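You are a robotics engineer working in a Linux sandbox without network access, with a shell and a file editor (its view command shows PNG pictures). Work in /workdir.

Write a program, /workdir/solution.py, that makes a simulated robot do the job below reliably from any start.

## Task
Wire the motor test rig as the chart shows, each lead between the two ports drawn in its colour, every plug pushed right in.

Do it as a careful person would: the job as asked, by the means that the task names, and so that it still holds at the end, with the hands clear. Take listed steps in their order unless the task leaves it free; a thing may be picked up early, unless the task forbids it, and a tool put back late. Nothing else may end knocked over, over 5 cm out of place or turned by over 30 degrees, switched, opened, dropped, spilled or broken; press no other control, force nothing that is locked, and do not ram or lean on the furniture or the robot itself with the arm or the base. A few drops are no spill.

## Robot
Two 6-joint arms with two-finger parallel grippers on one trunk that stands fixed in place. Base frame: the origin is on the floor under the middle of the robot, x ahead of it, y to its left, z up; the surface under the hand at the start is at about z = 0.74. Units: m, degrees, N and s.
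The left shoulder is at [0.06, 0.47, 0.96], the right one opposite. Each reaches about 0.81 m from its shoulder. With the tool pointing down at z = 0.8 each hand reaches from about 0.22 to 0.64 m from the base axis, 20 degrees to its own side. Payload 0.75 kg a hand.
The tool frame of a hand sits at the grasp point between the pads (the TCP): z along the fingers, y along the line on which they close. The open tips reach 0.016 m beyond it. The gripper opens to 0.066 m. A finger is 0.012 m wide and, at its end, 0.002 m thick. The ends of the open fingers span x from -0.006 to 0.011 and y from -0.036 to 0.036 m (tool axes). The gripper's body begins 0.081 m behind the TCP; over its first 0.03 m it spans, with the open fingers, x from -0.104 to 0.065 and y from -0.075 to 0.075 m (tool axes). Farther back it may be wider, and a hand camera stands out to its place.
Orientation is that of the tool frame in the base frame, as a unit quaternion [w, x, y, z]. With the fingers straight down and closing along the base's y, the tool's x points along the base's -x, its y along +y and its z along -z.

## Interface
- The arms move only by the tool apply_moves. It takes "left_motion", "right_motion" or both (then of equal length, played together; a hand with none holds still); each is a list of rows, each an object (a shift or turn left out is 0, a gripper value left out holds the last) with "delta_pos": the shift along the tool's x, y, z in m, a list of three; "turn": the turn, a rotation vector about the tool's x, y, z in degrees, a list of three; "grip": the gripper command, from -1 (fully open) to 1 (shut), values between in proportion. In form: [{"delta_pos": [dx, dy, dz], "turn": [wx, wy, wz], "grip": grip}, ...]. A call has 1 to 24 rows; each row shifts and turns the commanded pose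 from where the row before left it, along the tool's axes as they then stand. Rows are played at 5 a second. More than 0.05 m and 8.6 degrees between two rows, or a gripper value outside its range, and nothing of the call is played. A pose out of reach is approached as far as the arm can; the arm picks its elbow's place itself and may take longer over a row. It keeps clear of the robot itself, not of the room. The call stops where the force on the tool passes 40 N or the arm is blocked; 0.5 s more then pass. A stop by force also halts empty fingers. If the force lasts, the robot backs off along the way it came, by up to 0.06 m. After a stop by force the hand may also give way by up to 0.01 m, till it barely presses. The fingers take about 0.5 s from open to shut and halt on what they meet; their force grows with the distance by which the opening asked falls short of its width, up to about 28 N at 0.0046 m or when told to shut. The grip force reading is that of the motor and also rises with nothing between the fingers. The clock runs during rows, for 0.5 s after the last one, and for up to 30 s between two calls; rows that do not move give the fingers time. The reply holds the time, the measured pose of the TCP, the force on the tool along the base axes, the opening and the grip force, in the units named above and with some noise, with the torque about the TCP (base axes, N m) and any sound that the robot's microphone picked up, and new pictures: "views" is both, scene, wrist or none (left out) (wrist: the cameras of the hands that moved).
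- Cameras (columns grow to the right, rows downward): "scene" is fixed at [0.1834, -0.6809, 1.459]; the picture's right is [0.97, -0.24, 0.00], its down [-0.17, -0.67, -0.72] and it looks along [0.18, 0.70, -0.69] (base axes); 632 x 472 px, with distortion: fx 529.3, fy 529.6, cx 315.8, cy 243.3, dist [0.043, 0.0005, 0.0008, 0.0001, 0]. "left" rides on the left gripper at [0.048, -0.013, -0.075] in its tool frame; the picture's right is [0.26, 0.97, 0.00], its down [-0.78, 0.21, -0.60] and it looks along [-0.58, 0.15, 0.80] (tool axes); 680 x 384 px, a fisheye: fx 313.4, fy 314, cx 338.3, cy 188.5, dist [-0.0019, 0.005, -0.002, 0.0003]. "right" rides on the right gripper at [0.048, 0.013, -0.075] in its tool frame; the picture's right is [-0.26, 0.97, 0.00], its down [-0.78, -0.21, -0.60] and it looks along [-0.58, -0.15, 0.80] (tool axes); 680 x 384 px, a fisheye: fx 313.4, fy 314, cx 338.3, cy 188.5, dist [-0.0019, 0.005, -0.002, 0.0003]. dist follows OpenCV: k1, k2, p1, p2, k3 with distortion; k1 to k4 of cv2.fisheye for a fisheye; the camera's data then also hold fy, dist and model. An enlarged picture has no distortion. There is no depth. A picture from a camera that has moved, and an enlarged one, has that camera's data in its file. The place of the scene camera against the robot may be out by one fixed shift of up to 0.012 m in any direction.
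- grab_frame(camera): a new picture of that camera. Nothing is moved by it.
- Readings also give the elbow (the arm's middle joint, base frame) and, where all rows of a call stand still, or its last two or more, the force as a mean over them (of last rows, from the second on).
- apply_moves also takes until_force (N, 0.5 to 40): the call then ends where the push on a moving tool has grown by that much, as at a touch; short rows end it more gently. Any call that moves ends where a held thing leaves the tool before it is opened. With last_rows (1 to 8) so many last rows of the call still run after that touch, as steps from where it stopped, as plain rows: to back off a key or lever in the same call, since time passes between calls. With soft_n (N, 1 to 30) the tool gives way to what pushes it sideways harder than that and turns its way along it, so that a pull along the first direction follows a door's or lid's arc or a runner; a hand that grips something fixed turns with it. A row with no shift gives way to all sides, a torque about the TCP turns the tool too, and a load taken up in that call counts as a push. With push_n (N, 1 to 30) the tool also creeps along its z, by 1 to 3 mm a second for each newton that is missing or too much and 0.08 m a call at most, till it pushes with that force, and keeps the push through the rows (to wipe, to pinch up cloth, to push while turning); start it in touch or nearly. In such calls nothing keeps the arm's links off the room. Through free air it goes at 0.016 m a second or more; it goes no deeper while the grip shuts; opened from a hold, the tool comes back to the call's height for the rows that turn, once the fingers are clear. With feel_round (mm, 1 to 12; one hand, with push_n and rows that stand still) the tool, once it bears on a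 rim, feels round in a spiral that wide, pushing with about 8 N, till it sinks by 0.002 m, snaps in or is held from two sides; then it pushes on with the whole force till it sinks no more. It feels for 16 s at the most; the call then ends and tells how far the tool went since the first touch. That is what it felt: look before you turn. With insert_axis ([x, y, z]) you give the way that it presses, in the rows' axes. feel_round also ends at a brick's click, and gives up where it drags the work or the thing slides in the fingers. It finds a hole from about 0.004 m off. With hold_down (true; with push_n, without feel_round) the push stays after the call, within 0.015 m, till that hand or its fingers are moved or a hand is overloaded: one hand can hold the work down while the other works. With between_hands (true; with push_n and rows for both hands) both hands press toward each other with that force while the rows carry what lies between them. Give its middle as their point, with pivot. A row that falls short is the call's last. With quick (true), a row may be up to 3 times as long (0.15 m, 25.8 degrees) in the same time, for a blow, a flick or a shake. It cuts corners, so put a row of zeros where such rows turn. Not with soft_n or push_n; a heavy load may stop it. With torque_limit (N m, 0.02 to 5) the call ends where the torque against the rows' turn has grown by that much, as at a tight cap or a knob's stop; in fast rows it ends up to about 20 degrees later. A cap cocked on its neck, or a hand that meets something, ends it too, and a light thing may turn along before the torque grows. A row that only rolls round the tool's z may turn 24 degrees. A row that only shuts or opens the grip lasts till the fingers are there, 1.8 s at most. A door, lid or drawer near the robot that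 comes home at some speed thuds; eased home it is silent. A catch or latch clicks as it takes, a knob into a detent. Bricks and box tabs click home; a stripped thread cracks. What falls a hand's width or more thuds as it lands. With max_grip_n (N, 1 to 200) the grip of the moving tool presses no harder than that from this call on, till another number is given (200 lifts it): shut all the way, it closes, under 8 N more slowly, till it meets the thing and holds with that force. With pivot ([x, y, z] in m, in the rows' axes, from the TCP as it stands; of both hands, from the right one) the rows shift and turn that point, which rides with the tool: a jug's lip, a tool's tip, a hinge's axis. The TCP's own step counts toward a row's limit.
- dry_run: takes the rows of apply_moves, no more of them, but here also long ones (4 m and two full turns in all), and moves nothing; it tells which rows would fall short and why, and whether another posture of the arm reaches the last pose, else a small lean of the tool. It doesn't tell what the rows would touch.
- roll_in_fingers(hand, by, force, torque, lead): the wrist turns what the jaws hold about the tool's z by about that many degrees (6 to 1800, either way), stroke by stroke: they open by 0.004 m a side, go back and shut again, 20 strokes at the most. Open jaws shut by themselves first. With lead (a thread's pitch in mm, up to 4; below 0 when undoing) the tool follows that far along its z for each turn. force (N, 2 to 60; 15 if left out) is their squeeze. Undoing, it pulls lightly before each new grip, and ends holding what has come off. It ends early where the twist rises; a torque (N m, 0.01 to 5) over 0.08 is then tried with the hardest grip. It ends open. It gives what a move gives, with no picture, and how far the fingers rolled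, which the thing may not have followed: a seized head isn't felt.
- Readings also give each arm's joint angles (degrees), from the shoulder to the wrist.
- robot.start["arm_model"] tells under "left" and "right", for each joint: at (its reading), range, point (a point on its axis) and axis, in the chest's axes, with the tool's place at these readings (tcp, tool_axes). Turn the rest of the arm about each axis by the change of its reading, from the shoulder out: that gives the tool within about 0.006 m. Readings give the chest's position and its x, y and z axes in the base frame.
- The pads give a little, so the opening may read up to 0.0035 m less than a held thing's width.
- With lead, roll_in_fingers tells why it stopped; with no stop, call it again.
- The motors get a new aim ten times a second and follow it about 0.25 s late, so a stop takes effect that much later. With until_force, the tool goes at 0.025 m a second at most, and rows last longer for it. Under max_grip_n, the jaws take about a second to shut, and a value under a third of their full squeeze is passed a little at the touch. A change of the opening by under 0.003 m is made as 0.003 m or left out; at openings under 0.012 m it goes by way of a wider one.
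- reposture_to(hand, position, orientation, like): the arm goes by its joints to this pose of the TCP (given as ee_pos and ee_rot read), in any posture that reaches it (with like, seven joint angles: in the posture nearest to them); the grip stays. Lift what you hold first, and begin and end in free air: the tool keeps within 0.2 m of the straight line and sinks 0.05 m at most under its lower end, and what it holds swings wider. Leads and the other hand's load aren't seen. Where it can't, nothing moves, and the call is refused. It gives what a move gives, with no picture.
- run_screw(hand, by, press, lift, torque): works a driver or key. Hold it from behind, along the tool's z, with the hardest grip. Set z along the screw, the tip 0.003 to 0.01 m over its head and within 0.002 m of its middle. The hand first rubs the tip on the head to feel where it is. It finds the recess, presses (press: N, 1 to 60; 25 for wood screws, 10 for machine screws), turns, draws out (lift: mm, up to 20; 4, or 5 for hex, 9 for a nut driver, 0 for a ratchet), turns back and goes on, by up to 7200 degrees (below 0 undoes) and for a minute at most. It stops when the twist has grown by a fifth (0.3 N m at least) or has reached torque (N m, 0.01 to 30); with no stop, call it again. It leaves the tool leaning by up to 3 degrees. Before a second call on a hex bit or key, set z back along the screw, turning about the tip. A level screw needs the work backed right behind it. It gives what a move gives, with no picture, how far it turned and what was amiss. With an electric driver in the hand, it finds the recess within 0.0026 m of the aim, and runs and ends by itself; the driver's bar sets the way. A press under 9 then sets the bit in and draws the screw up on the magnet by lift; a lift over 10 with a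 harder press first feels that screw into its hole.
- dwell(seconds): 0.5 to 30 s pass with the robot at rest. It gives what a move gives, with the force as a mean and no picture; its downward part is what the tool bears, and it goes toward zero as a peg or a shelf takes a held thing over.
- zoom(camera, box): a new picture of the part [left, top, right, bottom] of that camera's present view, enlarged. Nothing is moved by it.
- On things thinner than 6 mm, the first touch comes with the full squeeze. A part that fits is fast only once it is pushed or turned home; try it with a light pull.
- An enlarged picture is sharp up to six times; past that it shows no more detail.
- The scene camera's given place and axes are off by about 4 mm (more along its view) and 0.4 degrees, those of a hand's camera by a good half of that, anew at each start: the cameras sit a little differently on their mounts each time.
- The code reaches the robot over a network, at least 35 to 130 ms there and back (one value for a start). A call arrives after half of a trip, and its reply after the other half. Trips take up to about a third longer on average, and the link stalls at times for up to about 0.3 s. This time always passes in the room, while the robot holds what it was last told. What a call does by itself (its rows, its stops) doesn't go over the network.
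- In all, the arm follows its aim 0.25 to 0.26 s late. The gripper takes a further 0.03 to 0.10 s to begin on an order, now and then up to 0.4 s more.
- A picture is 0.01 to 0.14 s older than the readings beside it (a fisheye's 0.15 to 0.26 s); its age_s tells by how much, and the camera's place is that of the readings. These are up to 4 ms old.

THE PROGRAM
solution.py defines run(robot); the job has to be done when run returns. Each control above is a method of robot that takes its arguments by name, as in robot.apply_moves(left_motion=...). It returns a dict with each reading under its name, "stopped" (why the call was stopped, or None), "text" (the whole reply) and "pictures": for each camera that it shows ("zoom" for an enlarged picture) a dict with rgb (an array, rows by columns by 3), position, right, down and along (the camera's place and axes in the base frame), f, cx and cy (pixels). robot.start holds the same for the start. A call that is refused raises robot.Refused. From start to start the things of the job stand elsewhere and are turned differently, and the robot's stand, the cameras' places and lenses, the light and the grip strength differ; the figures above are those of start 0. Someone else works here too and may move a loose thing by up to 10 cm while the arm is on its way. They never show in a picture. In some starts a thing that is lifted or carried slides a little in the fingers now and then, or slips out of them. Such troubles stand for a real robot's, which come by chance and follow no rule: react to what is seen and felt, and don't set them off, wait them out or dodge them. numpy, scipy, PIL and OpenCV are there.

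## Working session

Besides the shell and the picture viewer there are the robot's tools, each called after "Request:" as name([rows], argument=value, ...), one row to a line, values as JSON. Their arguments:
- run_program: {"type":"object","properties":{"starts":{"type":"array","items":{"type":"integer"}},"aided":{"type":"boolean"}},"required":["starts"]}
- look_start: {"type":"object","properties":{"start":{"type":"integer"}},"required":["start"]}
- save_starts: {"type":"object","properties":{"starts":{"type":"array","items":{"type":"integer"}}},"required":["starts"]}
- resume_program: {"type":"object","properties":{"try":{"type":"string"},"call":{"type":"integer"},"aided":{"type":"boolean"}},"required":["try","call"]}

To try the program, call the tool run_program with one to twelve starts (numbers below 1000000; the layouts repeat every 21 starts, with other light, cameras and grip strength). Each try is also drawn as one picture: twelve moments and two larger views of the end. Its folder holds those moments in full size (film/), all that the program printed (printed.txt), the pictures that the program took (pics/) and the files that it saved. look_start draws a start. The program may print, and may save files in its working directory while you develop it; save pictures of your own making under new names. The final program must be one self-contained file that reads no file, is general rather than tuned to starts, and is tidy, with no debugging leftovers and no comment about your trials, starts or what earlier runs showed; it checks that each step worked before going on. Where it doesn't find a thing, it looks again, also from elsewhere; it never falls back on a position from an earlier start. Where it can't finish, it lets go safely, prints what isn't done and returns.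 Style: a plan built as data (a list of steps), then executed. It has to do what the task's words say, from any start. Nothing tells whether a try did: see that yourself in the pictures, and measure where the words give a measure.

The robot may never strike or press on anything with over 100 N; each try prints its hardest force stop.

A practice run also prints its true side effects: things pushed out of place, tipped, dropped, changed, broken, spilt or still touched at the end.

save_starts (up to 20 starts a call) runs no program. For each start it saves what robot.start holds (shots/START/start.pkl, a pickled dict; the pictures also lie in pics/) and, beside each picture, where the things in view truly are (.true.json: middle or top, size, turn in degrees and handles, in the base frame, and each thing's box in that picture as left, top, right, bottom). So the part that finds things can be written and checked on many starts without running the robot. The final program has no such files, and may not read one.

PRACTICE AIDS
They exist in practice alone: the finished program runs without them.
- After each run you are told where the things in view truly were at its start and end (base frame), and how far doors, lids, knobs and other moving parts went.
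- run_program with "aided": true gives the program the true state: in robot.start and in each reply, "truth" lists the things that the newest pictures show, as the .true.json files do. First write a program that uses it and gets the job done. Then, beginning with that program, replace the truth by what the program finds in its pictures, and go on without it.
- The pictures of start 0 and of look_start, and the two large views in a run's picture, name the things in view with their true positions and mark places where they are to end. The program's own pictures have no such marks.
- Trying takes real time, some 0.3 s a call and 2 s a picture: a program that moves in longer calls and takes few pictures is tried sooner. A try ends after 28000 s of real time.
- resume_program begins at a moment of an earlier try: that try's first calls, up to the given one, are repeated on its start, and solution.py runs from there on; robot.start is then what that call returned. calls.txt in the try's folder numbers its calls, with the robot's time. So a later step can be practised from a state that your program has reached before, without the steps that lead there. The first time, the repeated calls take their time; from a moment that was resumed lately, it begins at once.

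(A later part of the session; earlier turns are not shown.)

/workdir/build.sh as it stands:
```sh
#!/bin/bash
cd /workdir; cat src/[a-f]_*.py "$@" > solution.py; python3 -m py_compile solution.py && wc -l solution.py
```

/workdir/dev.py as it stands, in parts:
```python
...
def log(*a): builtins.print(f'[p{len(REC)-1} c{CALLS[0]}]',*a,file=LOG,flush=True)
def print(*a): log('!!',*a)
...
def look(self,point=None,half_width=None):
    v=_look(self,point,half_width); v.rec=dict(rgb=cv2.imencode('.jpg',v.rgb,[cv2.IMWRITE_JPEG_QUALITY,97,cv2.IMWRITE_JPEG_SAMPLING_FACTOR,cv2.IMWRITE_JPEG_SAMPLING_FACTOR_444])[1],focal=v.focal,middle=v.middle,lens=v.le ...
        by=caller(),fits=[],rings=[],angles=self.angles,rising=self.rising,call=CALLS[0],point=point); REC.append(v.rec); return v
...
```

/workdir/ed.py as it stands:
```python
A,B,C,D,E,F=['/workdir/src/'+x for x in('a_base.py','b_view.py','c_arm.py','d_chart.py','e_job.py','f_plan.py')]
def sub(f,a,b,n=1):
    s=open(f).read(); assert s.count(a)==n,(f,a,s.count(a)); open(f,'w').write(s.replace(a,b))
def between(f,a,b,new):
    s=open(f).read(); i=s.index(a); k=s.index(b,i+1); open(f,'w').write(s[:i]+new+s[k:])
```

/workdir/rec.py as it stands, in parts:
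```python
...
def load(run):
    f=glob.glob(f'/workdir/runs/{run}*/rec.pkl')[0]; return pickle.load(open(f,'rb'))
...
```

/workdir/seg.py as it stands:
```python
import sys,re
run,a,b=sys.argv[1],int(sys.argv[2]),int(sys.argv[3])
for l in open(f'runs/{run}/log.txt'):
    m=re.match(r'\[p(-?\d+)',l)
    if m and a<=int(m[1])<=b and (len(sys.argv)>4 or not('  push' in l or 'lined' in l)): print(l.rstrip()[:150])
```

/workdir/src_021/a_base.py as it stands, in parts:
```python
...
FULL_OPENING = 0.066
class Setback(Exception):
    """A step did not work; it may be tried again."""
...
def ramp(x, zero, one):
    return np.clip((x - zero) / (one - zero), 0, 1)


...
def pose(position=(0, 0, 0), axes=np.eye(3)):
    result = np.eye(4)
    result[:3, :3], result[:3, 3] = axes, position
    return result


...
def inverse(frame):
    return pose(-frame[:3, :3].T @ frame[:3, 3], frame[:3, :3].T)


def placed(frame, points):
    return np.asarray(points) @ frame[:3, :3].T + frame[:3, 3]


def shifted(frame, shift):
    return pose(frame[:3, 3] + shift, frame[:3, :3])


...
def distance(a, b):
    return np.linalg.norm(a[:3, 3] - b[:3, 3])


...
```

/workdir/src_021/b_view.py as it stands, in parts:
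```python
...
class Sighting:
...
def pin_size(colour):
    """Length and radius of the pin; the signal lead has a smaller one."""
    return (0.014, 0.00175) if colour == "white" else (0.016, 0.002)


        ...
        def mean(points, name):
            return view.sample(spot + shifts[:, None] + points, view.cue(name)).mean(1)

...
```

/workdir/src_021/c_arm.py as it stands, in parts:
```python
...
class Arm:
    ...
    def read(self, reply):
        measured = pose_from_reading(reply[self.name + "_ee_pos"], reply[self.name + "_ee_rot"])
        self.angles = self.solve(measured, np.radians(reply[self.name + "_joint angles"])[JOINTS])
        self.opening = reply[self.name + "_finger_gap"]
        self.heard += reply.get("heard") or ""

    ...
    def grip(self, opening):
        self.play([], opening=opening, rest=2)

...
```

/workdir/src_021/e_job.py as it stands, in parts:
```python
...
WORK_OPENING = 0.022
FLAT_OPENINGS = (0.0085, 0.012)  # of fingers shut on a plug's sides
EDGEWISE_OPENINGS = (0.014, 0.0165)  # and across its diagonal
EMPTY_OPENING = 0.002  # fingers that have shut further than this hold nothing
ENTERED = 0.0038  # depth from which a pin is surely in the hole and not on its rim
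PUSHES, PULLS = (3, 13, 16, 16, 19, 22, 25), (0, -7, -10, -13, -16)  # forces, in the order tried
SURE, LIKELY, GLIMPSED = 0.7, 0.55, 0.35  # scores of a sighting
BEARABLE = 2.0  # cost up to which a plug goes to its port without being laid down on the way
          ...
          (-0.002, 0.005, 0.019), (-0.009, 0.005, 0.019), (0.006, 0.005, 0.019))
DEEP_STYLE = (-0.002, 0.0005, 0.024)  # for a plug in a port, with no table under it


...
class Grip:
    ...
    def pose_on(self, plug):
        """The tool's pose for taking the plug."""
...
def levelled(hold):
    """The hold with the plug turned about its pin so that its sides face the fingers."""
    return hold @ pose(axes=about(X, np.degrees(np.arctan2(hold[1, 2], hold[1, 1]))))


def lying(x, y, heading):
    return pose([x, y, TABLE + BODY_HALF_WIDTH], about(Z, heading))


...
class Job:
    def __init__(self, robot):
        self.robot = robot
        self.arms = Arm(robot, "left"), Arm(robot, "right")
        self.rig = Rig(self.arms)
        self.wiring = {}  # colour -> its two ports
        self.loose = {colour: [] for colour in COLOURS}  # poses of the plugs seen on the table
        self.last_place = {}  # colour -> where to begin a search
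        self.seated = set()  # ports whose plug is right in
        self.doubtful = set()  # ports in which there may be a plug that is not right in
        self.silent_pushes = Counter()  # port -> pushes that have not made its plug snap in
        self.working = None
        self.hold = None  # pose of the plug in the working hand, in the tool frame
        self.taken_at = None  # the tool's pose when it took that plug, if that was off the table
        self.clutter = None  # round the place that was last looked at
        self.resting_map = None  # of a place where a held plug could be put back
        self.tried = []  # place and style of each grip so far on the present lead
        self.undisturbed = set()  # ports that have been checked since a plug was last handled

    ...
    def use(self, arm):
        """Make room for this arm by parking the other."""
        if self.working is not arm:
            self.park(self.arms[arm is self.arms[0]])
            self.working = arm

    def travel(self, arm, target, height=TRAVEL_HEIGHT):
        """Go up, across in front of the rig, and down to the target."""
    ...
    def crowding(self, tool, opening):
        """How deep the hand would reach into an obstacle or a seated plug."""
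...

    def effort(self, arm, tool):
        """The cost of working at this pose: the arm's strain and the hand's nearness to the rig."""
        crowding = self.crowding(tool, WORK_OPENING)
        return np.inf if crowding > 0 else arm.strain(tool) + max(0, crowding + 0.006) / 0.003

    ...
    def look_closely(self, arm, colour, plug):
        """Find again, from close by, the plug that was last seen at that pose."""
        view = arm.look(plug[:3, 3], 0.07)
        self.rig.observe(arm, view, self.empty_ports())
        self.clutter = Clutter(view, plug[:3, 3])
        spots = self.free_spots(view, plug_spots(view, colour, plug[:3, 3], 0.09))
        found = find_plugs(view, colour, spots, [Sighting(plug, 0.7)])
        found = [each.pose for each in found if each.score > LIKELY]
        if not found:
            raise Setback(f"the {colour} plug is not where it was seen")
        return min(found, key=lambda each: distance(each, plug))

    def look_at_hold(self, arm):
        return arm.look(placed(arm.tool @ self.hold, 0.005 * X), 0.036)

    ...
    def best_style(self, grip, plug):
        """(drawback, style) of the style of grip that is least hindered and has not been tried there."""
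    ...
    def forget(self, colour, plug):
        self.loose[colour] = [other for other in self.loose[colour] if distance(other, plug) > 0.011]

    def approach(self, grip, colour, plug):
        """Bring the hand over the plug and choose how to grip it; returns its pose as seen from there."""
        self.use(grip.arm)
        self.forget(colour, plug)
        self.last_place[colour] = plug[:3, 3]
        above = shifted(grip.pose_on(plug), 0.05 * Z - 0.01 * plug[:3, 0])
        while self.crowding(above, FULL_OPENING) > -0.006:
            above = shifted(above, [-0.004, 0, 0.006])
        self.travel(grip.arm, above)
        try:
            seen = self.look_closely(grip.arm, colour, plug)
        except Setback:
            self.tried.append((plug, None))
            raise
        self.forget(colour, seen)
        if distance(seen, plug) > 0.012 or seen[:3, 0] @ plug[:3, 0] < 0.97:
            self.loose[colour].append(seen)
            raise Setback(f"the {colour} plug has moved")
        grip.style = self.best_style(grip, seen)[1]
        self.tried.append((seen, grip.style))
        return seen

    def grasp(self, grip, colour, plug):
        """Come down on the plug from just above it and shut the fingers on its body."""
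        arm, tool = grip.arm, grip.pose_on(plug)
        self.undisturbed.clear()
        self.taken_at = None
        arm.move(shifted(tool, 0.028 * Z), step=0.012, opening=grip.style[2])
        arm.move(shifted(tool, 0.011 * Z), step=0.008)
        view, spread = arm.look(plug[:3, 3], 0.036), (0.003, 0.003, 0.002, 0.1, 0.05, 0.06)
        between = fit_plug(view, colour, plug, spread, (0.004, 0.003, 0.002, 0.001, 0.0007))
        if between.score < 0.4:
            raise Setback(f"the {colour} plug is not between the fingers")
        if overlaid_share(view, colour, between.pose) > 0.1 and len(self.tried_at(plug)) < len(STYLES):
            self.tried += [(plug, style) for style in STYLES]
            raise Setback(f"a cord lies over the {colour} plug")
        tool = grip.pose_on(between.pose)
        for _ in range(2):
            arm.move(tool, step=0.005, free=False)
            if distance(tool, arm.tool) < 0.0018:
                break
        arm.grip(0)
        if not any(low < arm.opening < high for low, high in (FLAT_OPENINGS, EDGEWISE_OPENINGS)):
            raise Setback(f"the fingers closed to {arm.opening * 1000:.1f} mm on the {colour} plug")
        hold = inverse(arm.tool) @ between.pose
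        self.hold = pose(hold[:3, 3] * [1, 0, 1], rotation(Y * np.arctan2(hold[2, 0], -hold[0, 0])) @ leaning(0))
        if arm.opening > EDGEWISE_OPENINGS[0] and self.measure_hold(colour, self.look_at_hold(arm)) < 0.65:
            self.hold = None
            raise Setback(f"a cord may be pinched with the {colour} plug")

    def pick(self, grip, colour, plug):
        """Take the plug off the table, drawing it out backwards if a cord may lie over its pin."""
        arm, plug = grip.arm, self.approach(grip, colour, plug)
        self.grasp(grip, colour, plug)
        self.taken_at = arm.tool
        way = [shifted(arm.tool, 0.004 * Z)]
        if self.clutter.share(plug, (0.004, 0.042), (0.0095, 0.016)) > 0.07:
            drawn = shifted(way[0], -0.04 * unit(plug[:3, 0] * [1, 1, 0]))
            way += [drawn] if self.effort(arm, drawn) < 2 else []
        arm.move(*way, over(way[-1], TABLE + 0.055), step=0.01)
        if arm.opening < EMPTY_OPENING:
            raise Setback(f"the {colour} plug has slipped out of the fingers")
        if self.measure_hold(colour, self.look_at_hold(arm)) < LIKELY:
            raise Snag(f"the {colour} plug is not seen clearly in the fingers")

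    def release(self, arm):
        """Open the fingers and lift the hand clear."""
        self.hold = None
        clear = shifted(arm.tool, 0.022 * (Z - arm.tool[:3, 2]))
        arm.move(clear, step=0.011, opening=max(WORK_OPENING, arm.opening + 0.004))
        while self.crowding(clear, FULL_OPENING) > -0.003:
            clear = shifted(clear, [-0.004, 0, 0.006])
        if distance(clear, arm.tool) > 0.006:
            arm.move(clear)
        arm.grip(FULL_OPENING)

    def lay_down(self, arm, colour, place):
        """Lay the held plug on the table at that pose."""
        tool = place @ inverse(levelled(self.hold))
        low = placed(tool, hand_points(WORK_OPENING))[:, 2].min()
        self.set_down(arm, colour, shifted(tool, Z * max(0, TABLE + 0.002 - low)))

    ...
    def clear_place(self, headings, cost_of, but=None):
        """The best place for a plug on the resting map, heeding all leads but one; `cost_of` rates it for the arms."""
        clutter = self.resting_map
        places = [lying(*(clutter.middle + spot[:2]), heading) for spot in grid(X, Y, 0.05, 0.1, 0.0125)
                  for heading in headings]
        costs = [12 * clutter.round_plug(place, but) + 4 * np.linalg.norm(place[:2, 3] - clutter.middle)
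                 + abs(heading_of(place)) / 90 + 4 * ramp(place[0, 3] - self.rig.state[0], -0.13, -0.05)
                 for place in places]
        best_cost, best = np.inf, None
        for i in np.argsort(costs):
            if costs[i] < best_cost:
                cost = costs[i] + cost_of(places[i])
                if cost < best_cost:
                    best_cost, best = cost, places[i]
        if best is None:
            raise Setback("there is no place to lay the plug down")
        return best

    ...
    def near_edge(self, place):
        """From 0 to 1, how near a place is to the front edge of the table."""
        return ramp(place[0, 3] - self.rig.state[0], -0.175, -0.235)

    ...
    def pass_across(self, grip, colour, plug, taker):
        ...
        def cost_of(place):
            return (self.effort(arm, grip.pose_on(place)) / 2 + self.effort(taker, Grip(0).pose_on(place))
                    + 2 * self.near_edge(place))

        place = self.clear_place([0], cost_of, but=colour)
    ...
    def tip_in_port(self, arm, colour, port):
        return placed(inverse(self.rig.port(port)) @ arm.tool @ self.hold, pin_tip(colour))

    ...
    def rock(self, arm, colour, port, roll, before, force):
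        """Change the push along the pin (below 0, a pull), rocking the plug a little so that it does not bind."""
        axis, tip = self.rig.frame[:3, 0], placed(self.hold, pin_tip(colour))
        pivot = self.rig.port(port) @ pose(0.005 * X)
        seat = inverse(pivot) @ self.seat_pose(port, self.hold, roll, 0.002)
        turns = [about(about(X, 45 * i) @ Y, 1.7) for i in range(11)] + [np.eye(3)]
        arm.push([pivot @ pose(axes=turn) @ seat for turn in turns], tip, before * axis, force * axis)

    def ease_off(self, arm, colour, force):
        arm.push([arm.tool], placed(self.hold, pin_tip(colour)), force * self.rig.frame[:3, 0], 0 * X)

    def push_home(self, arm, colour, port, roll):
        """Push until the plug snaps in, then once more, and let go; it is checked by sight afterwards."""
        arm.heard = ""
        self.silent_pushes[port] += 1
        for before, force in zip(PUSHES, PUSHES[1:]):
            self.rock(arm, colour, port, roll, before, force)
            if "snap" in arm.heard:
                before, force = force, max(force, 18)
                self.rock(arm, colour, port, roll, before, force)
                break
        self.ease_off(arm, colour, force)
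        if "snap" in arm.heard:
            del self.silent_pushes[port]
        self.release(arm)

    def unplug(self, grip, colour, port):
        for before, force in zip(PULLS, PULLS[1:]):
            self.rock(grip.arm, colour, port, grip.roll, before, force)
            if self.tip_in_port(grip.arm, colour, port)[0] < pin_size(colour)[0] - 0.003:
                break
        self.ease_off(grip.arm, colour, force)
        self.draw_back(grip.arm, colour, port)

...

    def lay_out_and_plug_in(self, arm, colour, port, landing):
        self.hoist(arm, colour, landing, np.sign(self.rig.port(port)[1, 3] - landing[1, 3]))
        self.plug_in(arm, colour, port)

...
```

```bash
cd /workdir && cat > e3.py <<'EOF'
from ed import *
between(E,'''    def approach(self''','''    def grasp(self''','''    def approach(self, grip, colour, plug):
        """Bring the hand over the plug, following it if it has moved; returns its pose as seen from there."""
        self.use(grip.arm)
        for _ in range(3):
            self.forget(colour, plug)
            self.last_place[colour] = plug[:3, 3]
            above = shifted(grip.pose_on(plug), 0.05 * Z - 0.01 * plug[:3, 0])
            while self.crowding(above, FULL_OPENING) > -0.006:
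                above = self.further_off(above)
            self.travel(grip.arm, above)
            expected, plug = plug, self.look_closely(grip.arm, colour, plug)
            if plug is None:
                self.tried.append((expected, None))
                raise Setback(f"the {colour} plug is not where it was seen")
            self.forget(colour, plug)
            if distance(plug, expected) < 0.012 and plug[:3, 0] @ expected[:3, 0] > 0.97:
                grip.style = self.best_style(grip, plug)[1]
                self.tried.append((plug, grip.style))
                return plug
            if self.effort(grip.arm, grip.pose_on(plug)) > BEARABLE:
                break
        self.loose[colour].append(plug)
        self.tried.append((plug, None))
        raise Setback(f"the {colour} plug has moved")

''')
between(E,'''        found = [each.pose for each in found if each.score > LIKELY]''','''    def look_at_hold''','''        likely = [each.pose for each in found if each.score > LIKELY]
        return min(likely, key=lambda each: distance(each, plug), default=None)

''')
sub(E,'"""Find again, from close by, the plug that was last seen at that pose."""','"""Find again, from close by, the plug that was last seen at that pose: its pose now, or None."""')
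sub(E,'''            above = shifted(grip.pose_on(plug), 0.05 * Z - 0.01 * plug[:3, 0])
            while self.crowding(above, FULL_OPENING) > -0.006:
                above = self.further_off(above)
            self.travel(grip.arm, above)
''','''            above = shifted(grip.pose_on(plug), 0.05 * Z - 0.01 * plug[:3, 0])
            self.travel(grip.arm, self.with_room(above, 0.006))
''')
sub(E,'''        while self.crowding(clear, FULL_OPENING) > -0.003:
            clear = shifted(clear, [-0.004, 0, 0.006])
''','''        clear = self.with_room(clear, 0.003)
''')
sub(E,'''    def effort(self''','''    def with_room(self, tool, margin):
        """The pose, moved up and back as far as the open hand needs to have that much room."""
        for _ in range(20):
            if self.crowding(tool, FULL_OPENING) > -margin:
                tool = shifted(tool, [-0.004, 0, 0.006])
        return tool

    def effort(self''')
sub(E,'''        self.undisturbed = set()''','''        self.laid = []  # places at which its plugs have been laid so far
        self.undisturbed = set()''')
sub(E,'''        self.tried = []
        for attempt''','''        self.tried, self.laid = [], []
        for attempt''')
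sub(E,'''        tool = place @ inverse(levelled(self.hold))
''','''        self.laid.append(place)
        tool = place @ inverse(levelled(self.hold))
''')
sub(E,'''    def lay_out_and_plug_in(self, arm, colour, port, landing):
''','''    def lay_out_and_plug_in(self, arm, colour, port, landing):
        self.laid.append(landing)
''')
sub(E,'''4 * ramp(place[0, 3] - self.rig.state[0], -0.13, -0.05)
                 for place in places]''','''4 * ramp(place[0, 3] - self.rig.state[0], -0.13, -0.05)
                 + sum(ramp(distance(place, earlier), 0.06, 0.02) for earlier in self.laid) for place in places]''')
sub(E,'''            return (self.effort(arm, grip.pose_on(place)) / 2 + self.effort(taker, Grip(0).pose_on(place))
                    + 2 * self.near_edge(place))
''','''            swung = lying(*place[:2, 3], -60 * arm.side)  # as its cord may turn it
            return (self.effort(arm, grip.pose_on(place)) / 2 + self.effort(taker, Grip(0).pose_on(place))
                    + min(self.effort(taker, Grip(0).pose_on(swung)), 2.5) / 2 + 2 * self.near_edge(place))
''')
between(E,'''        """Push until the plug snaps in, then once more''','''    def unplug(''','''        """Push until the plug snaps in, then on to its stop, and let go; it is checked by sight afterwards."""
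        arm.heard = ""
        self.silent_pushes[port] += 1
        for before, force in zip(PUSHES, PUSHES[1:]):
            self.rock(arm, colour, port, roll, before, force)
            if "snap" in arm.heard:
                break
        for firmer in LAST_PUSHES if "snap" in arm.heard else ():
            before, force = force, max(force, firmer)
            self.rock(arm, colour, port, roll, before, force)
            if self.tip_in_port(arm, colour, port)[0] > pin_size(colour)[0] - 0.0002:
                break
        self.ease_off(arm, colour, force)
        if "snap" in arm.heard:
            del self.silent_pushes[port]
        self.release(arm)

''')
sub(E,'''PUSHES, PULLS = (3, 13, 16, 16, 19, 22, 25), (0, -7, -10, -13, -16)  # forces, in the order tried
''','''# Forces in the order tried: until a plug snaps in, after that, and to get it out.
PUSHES, LAST_PUSHES, PULLS = (3, 13, 16, 16, 19, 22, 25), (18, 22, 25), (0, -7, -10, -13, -16)
''')
EOF
python3 e3.py && ./build.sh dev.py; python3 seg.py 021_start55 112 147 v | cut -c1-170
```

```text
1904 solution.py
[p113 c366]  hold [-5.  -0.2 19.1] [ 0.4 19.2 -0.4] 0.0109 0.84
[p113 c366] plug_in 9
[p116 c374]  lined tip [-3.   0.8 -0.1] rot [-0.3  0.2 -0. ] F [-8. -6.  2.]  [-5.1 -0.3 19.6] [ 0.1 17.  -1. ] 0.66 [9]
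[p116 c375]   push 3 tip [ 6.  -0.2 -1.4] rot [-0.3  0.4 -0.1] F [-10.  -6.  -1.]
[p116 c376]   push 13 tip [12.7 -0.4 -1.1] rot [-0.3  0.6  0.2] F [-17.  -4.  -3.]
[p116 c377]   push 16 tip [13.7 -0.4 -0.7] rot [0.1 0.4 0.3] F [-22.  -7.  -3.]
[p116 c378]   push 16 tip [14.3 -0.8 -0.1] rot [0.  0.1 0. ] F [-16.  -1.  -5.]
[p116 c379]   push 19 tip [14.9 -0.6 -0.2] rot [0.1 0.3 0.1] F [-18.  -0.  -3.]
[p116 c380]   push 22 tip [15.8 -1.2  0.6] rot [ 0.   0.2 -0.1] F [-22.  -0.  -7.]
[p116 c381]   push 25 tip [17.1 -1.2  1.4] rot [ 0.4 -0.1 -0. ] F [-21.   0. -12.]
[p116 c382]   push 0 tip [16.4 -0.4  0.8] rot [ 0.5 -0.2  0.3] F [3. 4. 2.]
[p116 c384] silent
[p117 c385]  inspect [-5.6  0.4 -0.5] 0.68 port 9 [9]
[p118 c392]   push 13 tip [12.4  0.5  1.5] rot [ 0.5  0.4 -0.2] F [-19.  -5.  -0.]
[p118 c393]   push 16 tip [16.6 -0.1  2.5] rot [ 0.7 -0.2  0.1] F [-20.  -5.  -4.] snap
[p118 c394]   push 18 tip [16.8 -0.2  2.6] rot [ 0.6  0.1 -0.2] F [-20.  -4.  -5.]
[p118 c395]   push 0 tip [16.5  0.4  2.6] rot [ 0.3  0.2 -0.2] F [-9. -9.  3.]
[p119 c398]  inspect [ 0.6  0.4 -0.5] 0.57 port 9 []
[p119 c398] === wire black
[p120 c401] found [337.7 192.6 744.2] 65; [373.8 134.6 745.9] -4;
[p121 c403] pick left 20 0 0.0 [373.8 134.6 745.9] -4
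[p124 c412]  hold [ 3.6  0.3 14.2] [ 0.1 20.8  0.5] 0.0109 0.85
[p124 c412] hoist left [325.  258.6 746. ] 65 -1.0 0
[p124 c415] plug_in 4
[p128 c424]  lined tip [-3.   0.  -0.2] rot [ 0.1  0.1 -0.2] F [ 1. -3.  3.]  [ 3.6  0.3 14.3] [-0.1 20.8  0.5] 0.73 [4]
[p128 c425]   push 3 tip [ 6.6 -0.1 -1.3] rot [0.2 0.3 0.1] F [-12.   8.   0.]
[p128 c426]   push 13 tip [13.6 -0.1 -1.3] rot [0.1 0.3 0.2] F [ -4. -10.  -6.]
[p128 c427]   push 16 tip [17.5  0.4 -0.6] rot [-0.1 -0.4  0.2] F [  0. -13.  -7.] snap
[p128 c428]   push 18 tip [17.7 -0.1  0. ] rot [-0.3 -0.4  0.3] F [ -5. -11.  -7.]
[p128 c429]   push 0 tip [17.6  0.7  0.2] rot [-0.3 -0.5  0.3] F [ 3. -4. -3.]
[p129 c432]  inspect [ 0.3  0.1 -0.6] 0.70 port 4 [3, 4]
[p130 c434] found [314.5 203.1 743.8] 76;
[p130 c434] pick left 20 0 0.0 [314.5 203.1 743.8] 76
[p133 c444]  hold [ 1.1  0.3 16. ] [ 0.1 20.1  0.5] 0.0109 0.84
[p133 c444] plug_in 1
[p136 c451]  lined tip [-3.5  0.3  0.3] rot [-0.   0.1  0.1] F [-7.  2.  1.]  [ 1.   0.3 16.4] [ 0.  19.8  0.1] 0.86 [1]
[p136 c452]   push 3 tip [ 6.4  0.1 -1.5] rot [-0.1  0.2  0. ] F [-11.   2.  -1.]
[p136 c453]   push 13 tip [12.8  0.3 -1.3] rot [ 0.4  0.5 -0.1] F [-8. -5. -7.]
[p136 c454]   push 16 tip [13.9  0.2 -0.7] rot [0.2 0.2 0.3] F [ -7.  -5. -10.]
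[p136 c455]   push 16 tip [14.7  0.2  0.1] rot [ 0.1  0.1 -0.2] F [-8. -6. -8.]
[p136 c456]   push 19 tip [15.6  0.2  0.8] rot [ 0.2 -0.3  0. ] F [ -6.  -5. -10.]
[p136 c457]   push 22 tip [16.8 -0.   3.7] rot [-0.1 -0.5 -0.1] F [ -3.  -7. -14.]
[p136 c458] !! black lead: the left arm was stopped: stopped in row 8 (left hand): the held thing left the tool; the commanded pose is now the measure
[p137 c465]  inspect [-4.8 -0.3 -0.3] 0.68 port 1 [0, 1]
[p138 c471]   push 13 tip [13.1  0.1 -0.7] rot [0.2 0.4 0.1] F [-5. -5. -8.]
[p138 c472]   push 16 tip [14.1 -0.4  0. ] rot [0.4 0.4 0.2] F [-8. -5. -9.]
[p138 c473]   push 16 tip [14.6 -0.4  0.7] rot [0.  0.  0.1] F [ -5.  -6. -11.]
[p138 c474]   push 19 tip [15.3 -0.   1.3] rot [-0.2 -0.1  0.3] F [ -4.  -7. -12.]
[p138 c475]   push 22 tip [15.8  0.   2.6] rot [ 0.1 -0.2 -0. ] F [ -8.  -7. -11.]
[p138 c476]   push 25 tip [16.8 -0.4  3.9] rot [-0.1 -0.5  0.1] F [ -6.  -7. -15.]
[p138 c477]   push 0 tip [16.7  0.4  4.8] rot [-0.1 -0.6 -0. ] F [ 3. -2. -9.]
[p138 c479] silent
[p139 c480]  inspect [-2.7  0.2 -1. ] 0.73 port 1 [0, 1]
[p140 c486]   push 7 tip [11.8  0.4 -2.6] rot [0.3 0.6 0.2] F [ 7. -2. -0.]
[p140 c487]   push 0 tip [11.5  0.3 -2.8] rot [0.3 0.7 0. ] F [ 3. -3. -4.]
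[p140 c488] plug_in 1
[p143 c495]  lined tip [-3.5 -0.4  0.1] rot [-0.2 -0.1  0.2] F [-7.  2.  1.]  [ 1.3  0.3 11.9] [-0.  17.9  0.1] 0.83 [1]
[p143 c496]   push 3 tip [ 5.4  0.5 -1.6] rot [ 0.4  0.4 -0. ] F [-11.   2.  -1.]
[p143 c497]   push 13 tip [11.8  0.4 -1. ] rot [ 0.8  0.8 -0.2] F [-9. -5. -7.]
[p143 c498]   push 16 tip [13.5  0.2 -0.7] rot [0.3 0.3 0.1] F [ -5.  -6. -10.]
[p143 c499]   push 16 tip [14.   0.4  0.1] rot [ 0.3 -0.2 -0.2] F [ -3.  -7. -12.]
[p143 c500]   push 19 tip [14.4  0.4  0.6] rot [ 0.3 -0.2 -0.2] F [ -5.  -8. -13.]
[p143 c501]   push 22 tip [15.2  0.2  1.6] rot [ 0.3 -0.3 -0.1] F [ -8.  -6. -11.]
[p143 c502]   push 25 tip [16.6  0.1  3.1] rot [ 0.1 -0.6 -0.3] F [ -6.  -8. -16.]
[p143 c503]   push 0 tip [16.5  0.7  3.6] rot [ 0.2 -0.7 -0.4] F [ 2. -3. -7.]
[p143 c505] silent
[p144 c506]  inspect [-4.8 -0.1 -0.9] 0.70 port 1 [0, 1]
[p145 c512]   push 13 tip [12.8  0.2 -0.6] rot [0.1 0.1 0. ] F [-5. -5. -8.]
[p145 c513]   push 16 tip [15.7  0.1 -0.2] rot [-0.3 -0.2  0.5] F [  0.  -6. -14.]
[p145 c514]   push 16 tip [16.9  0.5  1.8] rot [-0.5 -0.7  0.1] F [  5.  -8. -18.] snap
[p145 c515]   push 18 tip [17.5  0.3  3.3] rot [-0.2 -0.4  0.2] F [ -3.  -5. -12.]
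[p145 c516]   push 0 tip [17.3  0.5  3.5] rot [-0.3 -0.5  0.1] F [ 5. -3. -6.]
[p146 c519]  inspect [-0.6  0.1 -0.8] 0.70 port 1 [0, 1]
[p146 c519] === wire red
[p147 c521] found [421.3 416.9 744.4] -10; [430.4 470.2 744.5] -9;
```

```bash
cd /workdir && cat > t1.py <<'EOF'
import pickle,glob,numpy as np,re
rows=[]
for f in sorted(glob.glob('runs/01[6-9]*/rec.pkl')+glob.glob('runs/02*/rec.pkl')):
    st,REC,M=pickle.load(open(f,'rb')); L=open(f.replace('rec.pkl','log.txt')).read()
    g=[np.median([m['reply'][a+'_finger_force'] for m in M if m['by'][-2:]==['grasp','grip'] and m['arm']==a]) for a in('left','right')]
    sn=[int(x) for x in re.findall(r'push (\d+) .*snap',L)]
    rows.append((round(g[0],1),round(g[1],1),f.split('/')[1],L.count('silent'),L.count('left the tool'),round(np.mean(sn),1),max(sn)))
for r in sorted(rows): print(*r)
EOF
python3 t1.py
```

```text
24.0 23.6 019_start48 0 0 15.5 25
24.0 24.0 019_start46 1 1 15.1 16
24.0 24.0 019_start49 2 0 14.4 16
24.1 23.9 020_start49 2 0 14.6 19
24.1 24.1 021_start49 0 2 14.5 16
24.8 25.0 021_start69 0 0 14.8 16
25.0 24.9 021_start60 0 0 15.0 16
25.2 25.0 020_start60 0 0 14.4 16
25.9 26.0 019_start50 0 0 14.8 16
26.0 26.0 018_start14 0 0 14.5 16
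26.1 25.9 020_start55 3 25 14.9 25
26.1 26.0 021_start55 3 1 17.5 25
26.2 26.0 019_start47 0 0 14.8 19
26.6 26.9 020_start57 0 0 14.5 22
27.0 27.3 020_start61 0 0 17.5 25
27.1 27.1 020_start58 0 0 14.5 19
28.0 27.9 018_start37 0 0 14.5 19
28.1 27.9 016_start0 0 0 13.9 16
28.9 29.3 019_start51 0 0 13.6 16
30.0 30.2 018_start32 0 0 14.2 16
30.1 29.7 018_start18 0 0 15.8 25
30.1 30.0 019_start43 1 0 15.0 19
31.8 32.1 019_start42 0 0 15.0 22
32.1 31.8 020_start53 0 1 14.4 16
32.1 31.9 021_start64 0 0 15.0 22
32.8 33.0 018_start17 0 0 14.8 19
32.8 33.0 020_start56 0 0 15.8 19
32.8 33.0 021_start70 0 0 14.5 16
32.8 33.1 021_start65 0 0 14.8 16
32.8 33.2 021_start67 0 0 15.8 25
32.9 32.9 016_start7 0 0 15.1 25
32.9 33.0 016_start2 0 0 15.5 22
32.9 33.0 020_start52 0 0 16.0 22
32.9 33.0 021_start68 0 0 15.1 16
32.9 33.2 019_start45 0 0 14.6 16
32.9 33.4 018_start33 0 0 15.5 25
33.0 32.8 017_start13 0 1 16.2 22
33.0 32.9 016_start9 0 0 15.3 22
33.0 32.9 017_start10 0 0 14.2 16
33.0 32.9 018_start19 0 1 15.5 25
33.0 32.9 018_start36 0 1 15.1 19
33.0 33.0 019_start44 0 0 14.8 19
33.0 33.0 020_start54 1 0 15.2 22
33.0 33.0 021_start63 0 0 15.5 22
33.0 33.1 021_start71 0 0 14.6 19
33.0 33.2 016_start1 0 0 15.5 19
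33.1 33.0 020_start45 0 0 14.5 16
33.1 33.1 021_start66 0 0 16.7 22
33.1 33.3 020_start59 0 0 16.2 25
33.2 33.0 016_start8 0 0 14.2 19
```

```bash
cd /workdir && cat > e4.py <<'EOF'
from ed import *
sub(E,'''DEEP_STYLE = (-0.002, 0.0005, 0.024)  # for a plug in a port, with no table under it
''','''# For a plug in a port: by its body, and by its sleeve, so that the fingers bear on the body's rear.
BODY_STYLE, SLEEVE_STYLE = (-0.002, 0.0005, 0.024), (-0.0215, 0.0005, 0.022)
''')
sub(E,"DEEP_STYLE","BODY_STYLE")
sub(E,'''        if not any(low < arm.opening < high for low, high in (FLAT_OPENINGS, EDGEWISE_OPENINGS)):
''','''        fitting = (SLEEVE_OPENINGS,) if grip.style == SLEEVE_STYLE else (FLAT_OPENINGS, EDGEWISE_OPENINGS)
        if not any(low < arm.opening < high for low, high in fitting):
''')
sub(E,'''FLAT_OPENINGS = (0.0085, 0.012)  # of fingers shut on a plug's sides
EDGEWISE_OPENINGS = (0.014, 0.0165)  # and across its diagonal
EMPTY_OPENING = 0.002  # fingers that have shut further than this hold nothing
''','''EMPTY_OPENING = 0.002  # fingers that have shut further than this hold nothing
# Openings of fingers that are shut on a plug's sides, across its diagonal and on its sleeve.
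FLAT_OPENINGS, EDGEWISE_OPENINGS, SLEEVE_OPENINGS = (0.0085, 0.012), (0.014, 0.0165), (EMPTY_OPENING, 0.012)
''')
sub(E,'''        self.grasp(grip, colour, plug)
        if self.silent_pushes[port] < 2:
            return self.push_home(grip.arm, colour, port, grip.roll)
''','''        if self.silent_pushes[port] == 1 and gap > 0.001:
            grip.style = SLEEVE_STYLE
        self.grasp(grip, colour, plug)
        if self.silent_pushes[port] < (3 if gap > 0.001 else 1):
            return self.push_home(grip.arm, colour, port, grip.roll)
''')
EOF
python3 e4.py; cat > dev_sleeve.py <<'EOF'

_ph=Job.push_home
def ph(self,arm,colour,port,roll):
    global PUSHES
    keep=PUSHES
    if not self.silent_pushes[port]: PUSHES=(3,7)
    log('opening',arm.opening)
    try: return _ph(self,arm,colour,port,roll)
    finally: PUSHES=keep
Job.push_home=ph
_rel=Job.release
def rel(self,arm):
    if self.hold is not None and arm.opening<.0095: arm.look(placed(arm.tool,self.hold[:3,3]),.04)
    _rel(self,arm)
Job.release=rel
EOF
./build.sh dev.py dev_sleeve.py
```

```text
1923 solution.py
```

Request:
run_program(starts=[55,48])

```text
start 55: the program ran to its end; ended at 1663 s after 1101 calls; force stops 0; side effects: none; picture: runs/022_start55/film.png
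truly, at the start (base frame, m): red test lead middle [0.3, 0.47, 0.743]; red plug middle [0.423, 0.48, 0.746], turned -98.0 degrees; red plug middle [0.415, 0.426, 0.746], turned -98.0 degrees; black test lead middle [0.264, 0.18, 0.744]; black plug middle [0.385, 0.161, 0.746], turned -111.0 degrees; black plug middle [0.365, 0.11, 0.746], turned -113.0 degrees; white test lead middle [0.31, 0.003, 0.743]; white plug middle [0.427, -0.033, 0.746], turned -120.0 degrees; white plug middle [0.4, -0.08, 0.746], turned -120.0 degrees; yellow test lead middle [0.281, 0.252, 0.744]; yellow plug middle [0.4, 0.29, 0.746], turned -85.0 degrees; yellow plug middle [0.401, 0.236, 0.746], turned -85.0 degrees; blue test lead middle [0.283, -0.153, 0.743]; blue plug middle [0.406, -0.149, 0.746], turned -101.0 degrees; blue plug middle [0.396, -0.202, 0.746], turned -101.0 degrees; green test lead middle [0.311, 0.062, 0.745]
truly, at the end (base frame, m): red test lead middle [0.32, 0.179, 0.753]; red plug middle [0.336, 0.327, 0.746], turned -26.0 degrees; red plug middle [0.472, 0.155, 0.785], turned -90.0 degrees; black test lead middle [0.394, 0.23, 0.77]; black plug middle [0.477, 0.325, 0.785], turned 90.0 degrees; black plug middle [0.477, 0.122, 0.785], turned 90.0 degrees; white test lead middle [0.344, 0.146, 0.753]; white plug middle [0.47, 0.229, 0.784], turned -89.0 degrees; white plug middle [0.392, -0.013, 0.778], turned -152.0 degrees; yellow test lead middle [0.381, -0.018, 0.777]; yellow plug middle [0.477, 0.056, 0.785], turned -90.0 degrees; yellow plug middle [0.477, -0.092, 0.785], turned -91.0 degrees; blue test lead middle [0.367, -0.069, 0.761]; blue plug middle [0.476, 0.023, 0.785], turned -90.0 degrees; blue plug middle [0.477, -0.158, 0.785],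 turned -90.0 degrees; green test lead middle [0.362, -0.069, 0.763]
CRASH
seated [1, 4, 6, 7, 8, 9, 10, 11]

start 48: the program ran to its end; ended at 1584 s after 1101 calls; force stops 0; side effects: rig green lead b is still touched; picture: runs/022_start48/film.png
truly, at the start (base frame, m): red test lead middle [0.37, 0.358, 0.743]; red plug middle [0.492, 0.344, 0.746], turned -109.0 degrees; red plug middle [0.474, 0.293, 0.746], turned -109.0 degrees; black test lead middle [0.326, 0.052, 0.743]; black plug middle [0.454, 0.05, 0.746], turned -101.0 degrees; black plug middle [0.431, 0.004, 0.746], turned -99.0 degrees; white test lead middle [0.355, -0.156, 0.743]; white plug middle [0.477, -0.16, 0.746], turned -105.0 degrees; white plug middle [0.463, -0.213, 0.746], turned -105.0 degrees; yellow test lead middle [0.3, 0.135, 0.743]; yellow plug middle [0.414, 0.18, 0.746], turned -81.0 degrees; yellow plug middle [0.422, 0.127, 0.746], turned -81.0 degrees; blue test lead middle [0.376, -0.362, 0.743]; blue plug middle [0.496, -0.336, 0.746], turned -91.0 degrees; blue plug middle [0.495, -0.39, 0.746], turned -91.0 degrees; green test lead middle [0.323, -0.055, 0.743]
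truly, at the end (base frame, m): red test lead middle [0.42, 0.16, 0.764]; red plug middle [0.527, 0.265, 0.785], turned -90.0 degrees; red plug middle [0.526, 0.055, 0.785], turned -90.0 degrees; black test lead middle [0.374, 0.026, 0.752]; black plug middle [0.398, 0.163, 0.746], turned -29.0 degrees; black plug middle [0.52, 0.022, 0.784], turned -91.0 degrees; white test lead middle [0.499, 0.055, 0.775]; white plug middle [0.521, 0.13, 0.785], turned 89.0 degrees; white plug middle [0.526, -0.011, 0.785], turned -90.0 degrees; yellow test lead middle [0.383, -0.183, 0.753]; yellow plug middle [0.52, -0.192, 0.784], turned -91.0 degrees; yellow plug middle [0.291, -0.08, 0.746], turned 42.0 degrees; blue test lead middle [0.376, -0.362, 0.743]; blue plug middle [0.496, -0.336, 0.746], turned -91.0 degrees; blue plug middle [0.495, -0.39, 0.746], turned -91.0 degrees; green test lead middle [0.359, -0.246, 0.76]
CRASH
seated [0, 3, 5]
```

```bash
cd /workdir && python3 summ.py 022 500; python3 seg.py 022_start55 22 48 v | cut -c1-170
```

```text
022_start48 end 1584.0 s, 270 pics, 1101 calls seated 3
   yel: P@25 SILENT@36 iOUT-4.3@37 cl1.9@38 iOUT-4.6@39 cl1.9@40 iOUT-4.9@41 cl1.6@42 iOUT-4.8@43 cl1.6@44 iOUT-4.8@45 cl1.3@46 iOUT-5.5@47 cl1.6@48 iOUT-5.5@49 cl1.6@50 iOUT-5.4@51 cl1.6@52 iOUT-5.4@53 cl1.6@54 iOUT-5.5@55 cl1.6@56 iOUT-5.3@57 cl1.3@58 iOUT-6.9@59 cl1.9@60 iOUT-6.7@61 cl1.3@62 iOUT-6.9@63 cl1.6@64 iOUT-7.@65 cl1.9@66 iOUT-7.2@67 cl1.6@68 iOUT-7.@69 cl1.9@70 iOUT-7.@71 cl1.9@72 iOUT-7.@73 cl1.9@74 iOUT-6.9@75 cl1.3@76 iOUT-6.8@77 cl1.6@78 iOUT-7.1@79 cl1.3@80 FAILED@80 | bla: SILENT@87 iOUT-3.7@88 cl1.3@89 iOUT-6.6@90 cl1.3@91 iOUT-6.5@92 cl1.3@93 iOUT-6.6@94 cl1.6@95 iOUT-6.6@96 cl1.6@97 iOUT-6.7@98 cl1.3@99 iOUT-7.1@100 cl1.9@101 iOUT-6.9@102 cl1.6@103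 iOUT-7.1@104 cl1.9@105 iOUT-7.@106 cl1.6@107 iOUT-6.9@108 cl1.6@109 iOUT-6.9@110 cl1.3@111 iOUT-6.8@112 cl1.6@113 iOUT-6.8@114 cl1.6@115 iOUT-6.7@116 cl1.6@117 iOUT-6.9@118 cl1.3@119 iOUT-6.3@120 cl1.6@121 iOUT-6.6@122 cl1.6@123 iOUT-6.6@124 cl1.9@125 iOUT-6.6@126 cl1.3@127 iOUT-6.6@128 cl1.6@129 iOUT-6.6@130 cl | red: SILENT@143 iOUT-4.8@144 cl1.6@145 iOUT-4.7@146 cl1.6@147 iOUT-4.9@148 cl1.6@149 iOUT-6.1@150 cl1.6@151 iOUT-5.7@152 cl1.9@153 iOUT-6.@154 cl1.6@155 iOUT-6.@156 cl1.6@157 iOUT-6.5@158 cl1.6@159 iOUT-6.8@160 SLIP@161 iOUT-4.8@162 *16 AFRESH@173 pop@176 SILENT@179 iOUT-4.6@180 cl1.3@181 iOUT-4.8@182 cl1.6@183 iOUT-4.9@184 *25 SILENT@192 iOUT-4.9@193 SILENT@194 iOUT-4.7@195 *16 | whi: SILENT@205 iOUT-3.8@206 *13 AFRESH@211 pop@214 SILENT@217 iOUT-4.4@218 cl1.6@219 iOUT-4.8@220 cl1.6@221 iOUT-5.@222 cl1.6@223 iOUT-4.9@224 cl1.3@225 iOUT-5.@226 cl1.6@227 iOUT-5.@228 cl1.3@229 iOUT-6.@230 cl1.9@231 iOUT-5.9@232 cl1.6@233 iOUT-6.3@234 cl1.6@235 iOUT-6.@236 cl0.0@237 iOUT-5.8@238 cl1.6@239 iOUT-6.3@240 cl1.9@241 iOUT-6.3@242 *16 gone@247 s5 SILENT@254 iOUT-4.8@255 cl1.6@256 iOUT-5.@257 cl1.6@258 iOUT-4.9@259 cl1.6@260 iOUT-5.1@261 cl1.9@262 FAILED@262 |  File "solution.py", line 1904, in run |  try: _run(Counting(robot)) |  ~~~~^^^^^^^^^^^^^^^^^ |  File "solution.py", line 1820, in run |  execute(robot, step) |  ~~~~~~~^^^^^^^^^^^^^ |  File "solution.py", line 1803, in execute |  action(*arguments) |  ~~~~~~^^^^^^^^^^^^ |  File "solution.py", line 1839, in g |  r=f(self,*a,**k) |  File "solution.py", line 1779, in wire |  self.first_end(colour) |  ~~~~~~~~~~~~~~^^^^^^^^ |  File "solution.py", line 1747, in first_end |  self.lay_out_and_plug_in(grip.arm, colour, port, landing) |  ~~~~~~~~~~~~~~~~~~~~~~~~^^^^^^^^^^^^^^^^^^^^^^^^^^^^^^^^^ |  File "solution.py", line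 1693, in lay_out_and_plug_in |  self.plug_in(arm, colour, port) |  ~~~~~~~~~~~~^^^^^^^^^^^^^^^^^^^ |  File "solution.py", line 1839, in g |  r=f(self,*a,**k) |  File "solution.py", line 1625, in plug_in |  if self.enter(arm, colour, port, roll): |  ~~~~~~~~~~^^^^^^^^^^^^^^^^^^^^^^^^^ |  File "solution.py", line 1575, in enter |  arm.push([self.seat_pose(port, self.hold, roll, length - 0.008)], tip, 0 * X, 3 * axes[:, 0]) |  ~~~~~~~~^^^^^^^^^^^^^^^^^^^^^^^^^^^^^^^^^^^^^^^^^^^^^^^^^^^^^^^^^^^^^^^^^^^^^^^^^^^^^^^^^^^^^ |  File "solution.py", line 1839, in g |  r=f(self,*a,**k) |  File "solution.py", line 806, in push |  self.play(commands) |  ~~~~~~~~~^^^^^^^^^^ |  File "solution.py", line 1868, in play |  try: return _play(self,commands,*a,**k) |  ~~~~~^^^^^^^^^^^^^^^^^^^^^^ |  File "solution.py", line 826, in play |  reply = self.robot.apply_moves(**{self.name + "_motion": rows[first:first + 24]}) |  File "solution.py", line 1899, in f |  if CALLS[0]>1100: raise Cap() |  ^^^^^^^^^^^ |  <run_path>.Cap | x2
022_start55 end 1662.7 s, 268 pics, 1101 calls seated 8
   whi: SILENT@27 iOUT-4.4@28 cl1.5@29 iOUT-4.6@30 cl1.5@31 iOUT-4.9@32 cl1.2@33 iOUT-5.2@34 cl1.4@35 iOUT-5.5@36 cl1.5@37 iOUT-5.5@38 cl1.5@39 iOUT-5.4@40 cl1.4@41 iOUT-5.2@42 cl1.4@43 iOUT-5.4@44 cl1.5@45 iOUT-5.5@46 cl1.2@47 iOUT-5.7@48 cl1.5@49 iOUT-5.8@50 cl1.7@51 iOUT-5.8@52 cl1.4@53 iOUT-6.@54 cl1.5@55 iOUT-6.1@56 cl2.0@57 iOUT-6.@58 cl1.5@59 iOUT-6.@60 cl1.5@61 iOUT-6.1@62 cl1.5@63 iOUT-6.1@64 cl1.4@65 iOUT-6.@66 cl1.2@67 iOUT-6.2@68 cl1.5@69 iOUT-6.1@70 cl1.2@71 iOUT-6.5@72 cl1.9@73 FAILED | blu: SILENT@80 iOUT-4.@81 cl1.2@82 iOUT-4.5@83 cl1.5@84 iOUT-4.8@85 cl1.2@86 iOUT-5.2@87 cl1.2@88 iOUT-5.3@89 cl1.5@90 iOUT-5.2@91 cl1.5@92 iOUT-5.5@93 cl1.7@94 iOUT-5.4@95 cl1.4@96 iOUT-5.4@97 cl1.4@98 iOUT-5.4@99 *13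 SILENT@108 iOUT-4.4@109 *25 | gre: SILENT@121 iOUT-5.@122 cl1.4@123 iOUT-6.2@124 cl1.5@125 iOUT-6.@126 cl1.2@127 iOUT-6.3@128 *13 SILENT@137 iOUT-4.5@138 cl1.7@139 iOUT-4.9@140 cl1.7@141 iOUT-5.@142 cl1.5@143 iOUT-5.9@144 cl1.4@145 iOUT-6.2@146 cl1.9@147 iOUT-6.@148 cl1.4@149 iOUT-7.@150 cl1.4@151 iOUT-7.@152 cl1.7@153 iOUT-6.8@154 cl1.4@155 iOUT-6.1@156 SILENT@157 *13 | yel: SILENT@169 iOUT-4.6@170 cl1.2@171 iOUT-5.2@172 cl1.4@173 iOUT-5.2@174 cl1.5@175 iOUT-5.6@176 cl1.4@177 iOUT-5.4@178 SILENT@179 iOUT-4.@180 *13 bad@194 SILENT@205 iOUT-4.5@206 cl1.4@207 iOUT-4.6@208 cl1.0@209 iOUT-5.@210 SILENT@211 iOUT-4.@212 *16 | bla: s3 SILENT@221 iOUT-5.6@222 cl1.2@223 iOUT-5.9@224 cl1.4@225 iOUT-6.1@226 SILENT@227 iOUT-3.6@228 *16 SILENT@237 iOUT-6.2@238 cl1.9@239 iOUT-5.6@240 cl1.5@241 iOUT-6.2@242 cl1.5@243 iOUT-6.3@244 cl1.9@245 iOUT-6.3@246 *13 | red: SILENT@257 iOUT-4.3@258 cl1.2@259 iOUT-4.2@260 cl1.5@261 iOUT-4.7@262 cl1.9@263 iOUT-4.7@264 cl1.4@265 iOUT-4.8@266 cl1.4@267 iOUT-5.1@268 |  File "solution.py", line 1904, in run |  try: _run(Counting(robot)) |  ~~~~^^^^^^^^^^^^^^^^^ |  File "solution.py", line 1820, in run |  execute(robot, step) |  ~~~~~~~^^^^^^^^^^^^^ |  File "solution.py", line 1803, in execute |  action(*arguments) |  ~~~~~~^^^^^^^^^^^^ |  File "solution.py", line 1839, in g |  r=f(self,*a,**k) |  File "solution.py", line 1775, in wire |  self.make_sure(colour, min(ports & self.doubtful)) |  ~~~~~~~~~~~~~~^^^^^^^^^^^^^^^^^^^^^^^^^^^^^^^^^^^^ |  File "solution.py", line 1672, in make_sure |  self.grasp(grip, colour, plug) |  ~~~~~~~~~~^^^^^^^^^^^^^^^^^^^^ |  File "solution.py", line 1839, in g |  r=f(self,*a,**k) |  File "solution.py", line 1381, in grasp |  view, spread = arm.look(plug[:3, 3], 0.036), (0.003, 0.003, 0.002, 0.1, 0.05, 0.06) |  ~~~~~~~~^^^^^^^^^^^^^^^^^^^^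 |  File "solution.py", line 1846, in look |  v=_look(self,point,half_width); v.rec=dict(rgb=cv2.imencode('.jpg',v.rgb,[cv2.IMWRITE_JPEG_QUALITY,97,cv2.IMWRITE_JPEG_SAMPLING_FACTOR,cv2.IMWRITE_JPEG_SAMPLING_FACTOR_444])[1],focal=v.focal,middle=v.middle,lens=v.lens,mount=v.mount,opening=v.opening,tool=v.tool,arm=self.name, |  ~~~~~^^^^^^^^^^^^^^^^^^^^^^^ |  File "solution.py", line 859, in look |  picture = self.robot.zoom(camera=self.name, box=box)["pictures"]["zoom"] |  ~~~~~~~~~~~~~~~^^^^^^^^^^^^^^^^^^^^^^^^^^^ |  File "solution.py", line 1899, in f |  if CALLS[0]>1100: raise Cap() |  ^^^^^^^^^^^ |  <run_path>.Cap | x2
[p22 c54] pick left 25 0 0.4 [424.1 -39.6 745.8] -31
[p25 c63]  hold [ 1.2  0.2 13.6] [-0.1 25.  -0.2] 0.0109 0.87
[p25 c63] hoist left [312.5  56.6 746. ] -65 1.0 0
[p25 c66] plug_in 2
[p27 c71]  lined tip [-6.7 -0.4  0.5] rot [-0.1 -0.5  0.1] F [-6.  4.  2.]  [ 0.9  0.2 14.1] [-0.  25.   0.1] 0.79 [2]
[p27 c72]   push 3 tip [ 7.8  0.4 -1.1] rot [-0.1  0.1  0.1] F [-10.   4.  -0.]
[p27 c72] opening 0.0109
[p27 c73]   push 7 tip [11.5  0.5 -0.7] rot [0.1 0.3 0.2] F [-7. -4. -2.]
[p27 c74]   push 0 tip [11.4  0.8 -0.3] rot [-0.1  0.2  0.2] F [-0. -1. -3.]
[p27 c76] silent
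[p28 c77]  inspect [-4.4  0.2 -0.5] 0.81 port 2 [2]
[p29 c82] !! white lead: the fingers closed to 1.5 mm on the white plug
[p30 c86]  inspect [-4.6  0.  -0.5] 0.80 port 2 [2]
[p31 c91] !! white lead: the fingers closed to 1.5 mm on the white plug
[p32 c95]  inspect [-4.9  0.1 -0.5] 0.81 port 2 [2]
[p33 c100] !! white lead: the fingers closed to 1.2 mm on the white plug
[p34 c104]  inspect [-5.2  0.1 -0.5] 0.82 port 2 [2]
[p35 c109] !! white lead: the fingers closed to 1.4 mm on the white plug
[p36 c113]  inspect [-5.5  0.1 -0.4] 0.84 port 2 [2]
[p37 c118] !! white lead: the fingers closed to 1.5 mm on the white plug
[p38 c122]  inspect [-5.5  0.1 -0.5] 0.82 port 2 [2]
[p39 c127] !! white lead: the fingers closed to 1.5 mm on the white plug
[p40 c131]  inspect [-5.4  0.1 -0.5] 0.83 port 2 [2]
[p41 c136] !! white lead: the fingers closed to 1.4 mm on the white plug
[p42 c140]  inspect [-5.2  0.1 -0.8] 0.84 port 2 [2]
[p43 c145] !! white lead: the fingers closed to 1.4 mm on the white plug
[p44 c149]  inspect [-5.4  0.1 -0.6] 0.82 port 2 [2]
[p45 c154] !! white lead: the fingers closed to 1.5 mm on the white plug
[p46 c158]  inspect [-5.5 -0.2 -0.4] 0.80 port 2 [2]
[p47 c163] !! white lead: the fingers closed to 1.2 mm on the white plug
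[p48 c167]  inspect [-5.7  0.1 -0.5] 0.82 port 2 [2]
```

```bash
cd /workdir && grep -h -A9 "opening 0.00" runs/022_start*/log.txt | grep -v "inspect\|!!\|found\|pick\|^--" | cut -c1-130 | head -90; cat > t1.py <<'EOF'
import pickle
st,REC,M=pickle.load(open(f'runs/022_start55/rec.pkl','rb'))
print([i for i,r in enumerate(REC) if r['by']=='rel'])
EOF
python3 t1.py
```

```text
[p207 c841] opening 0.0026
[p207 c842]   push 13 tip [15.2 -1.8  1.5] rot [18.4 -0.  -0.4] F [-16.  -5.  -0.] snap
[p207 c843]   push 18 tip [15.3 -2.1  3.9] rot [18.5  0.3 -0.3] F [-23.  -9.  -1.] 
[p207 c844]   push 0 tip [14.3 -0.5  3.9] rot [18.6  0.7 -0.3] F [-4. -4.  2.] 
[p211 c853] start_afresh
[p214 c864]   push 7 tip [13.   0.3 -2.2] rot [17.8  0.  -0. ] F [ 5. -0.  8.] 
[p214 c865]   push 10 tip [10.5  0.3 -2.1] rot [17.7  0.5 -0.1] F [ -6. -14.   7.] 
[p243 c999] opening 0.0022
[p243 c1000]   push 13 tip [12.8 -0.4  2.3] rot [18.1  0.2 -0.4] F [-20. -10.  -1.] 
[p243 c1001]   push 16 tip [16.5 -2.6  2.9] rot [18.5  0.1 -0.6] F [-16.  -4.  -0.] snap
[p243 c1002]   push 18 tip [16.6 -3.   4.1] rot [18.5 -0.2 -0.6] F [-21.  -7.  -1.] 
[p243 c1003]   push 0 tip [14.6 -1.2  2.7] rot [18.6  0.1 -0.7] F [-5. -4.  0.] 
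[]
```

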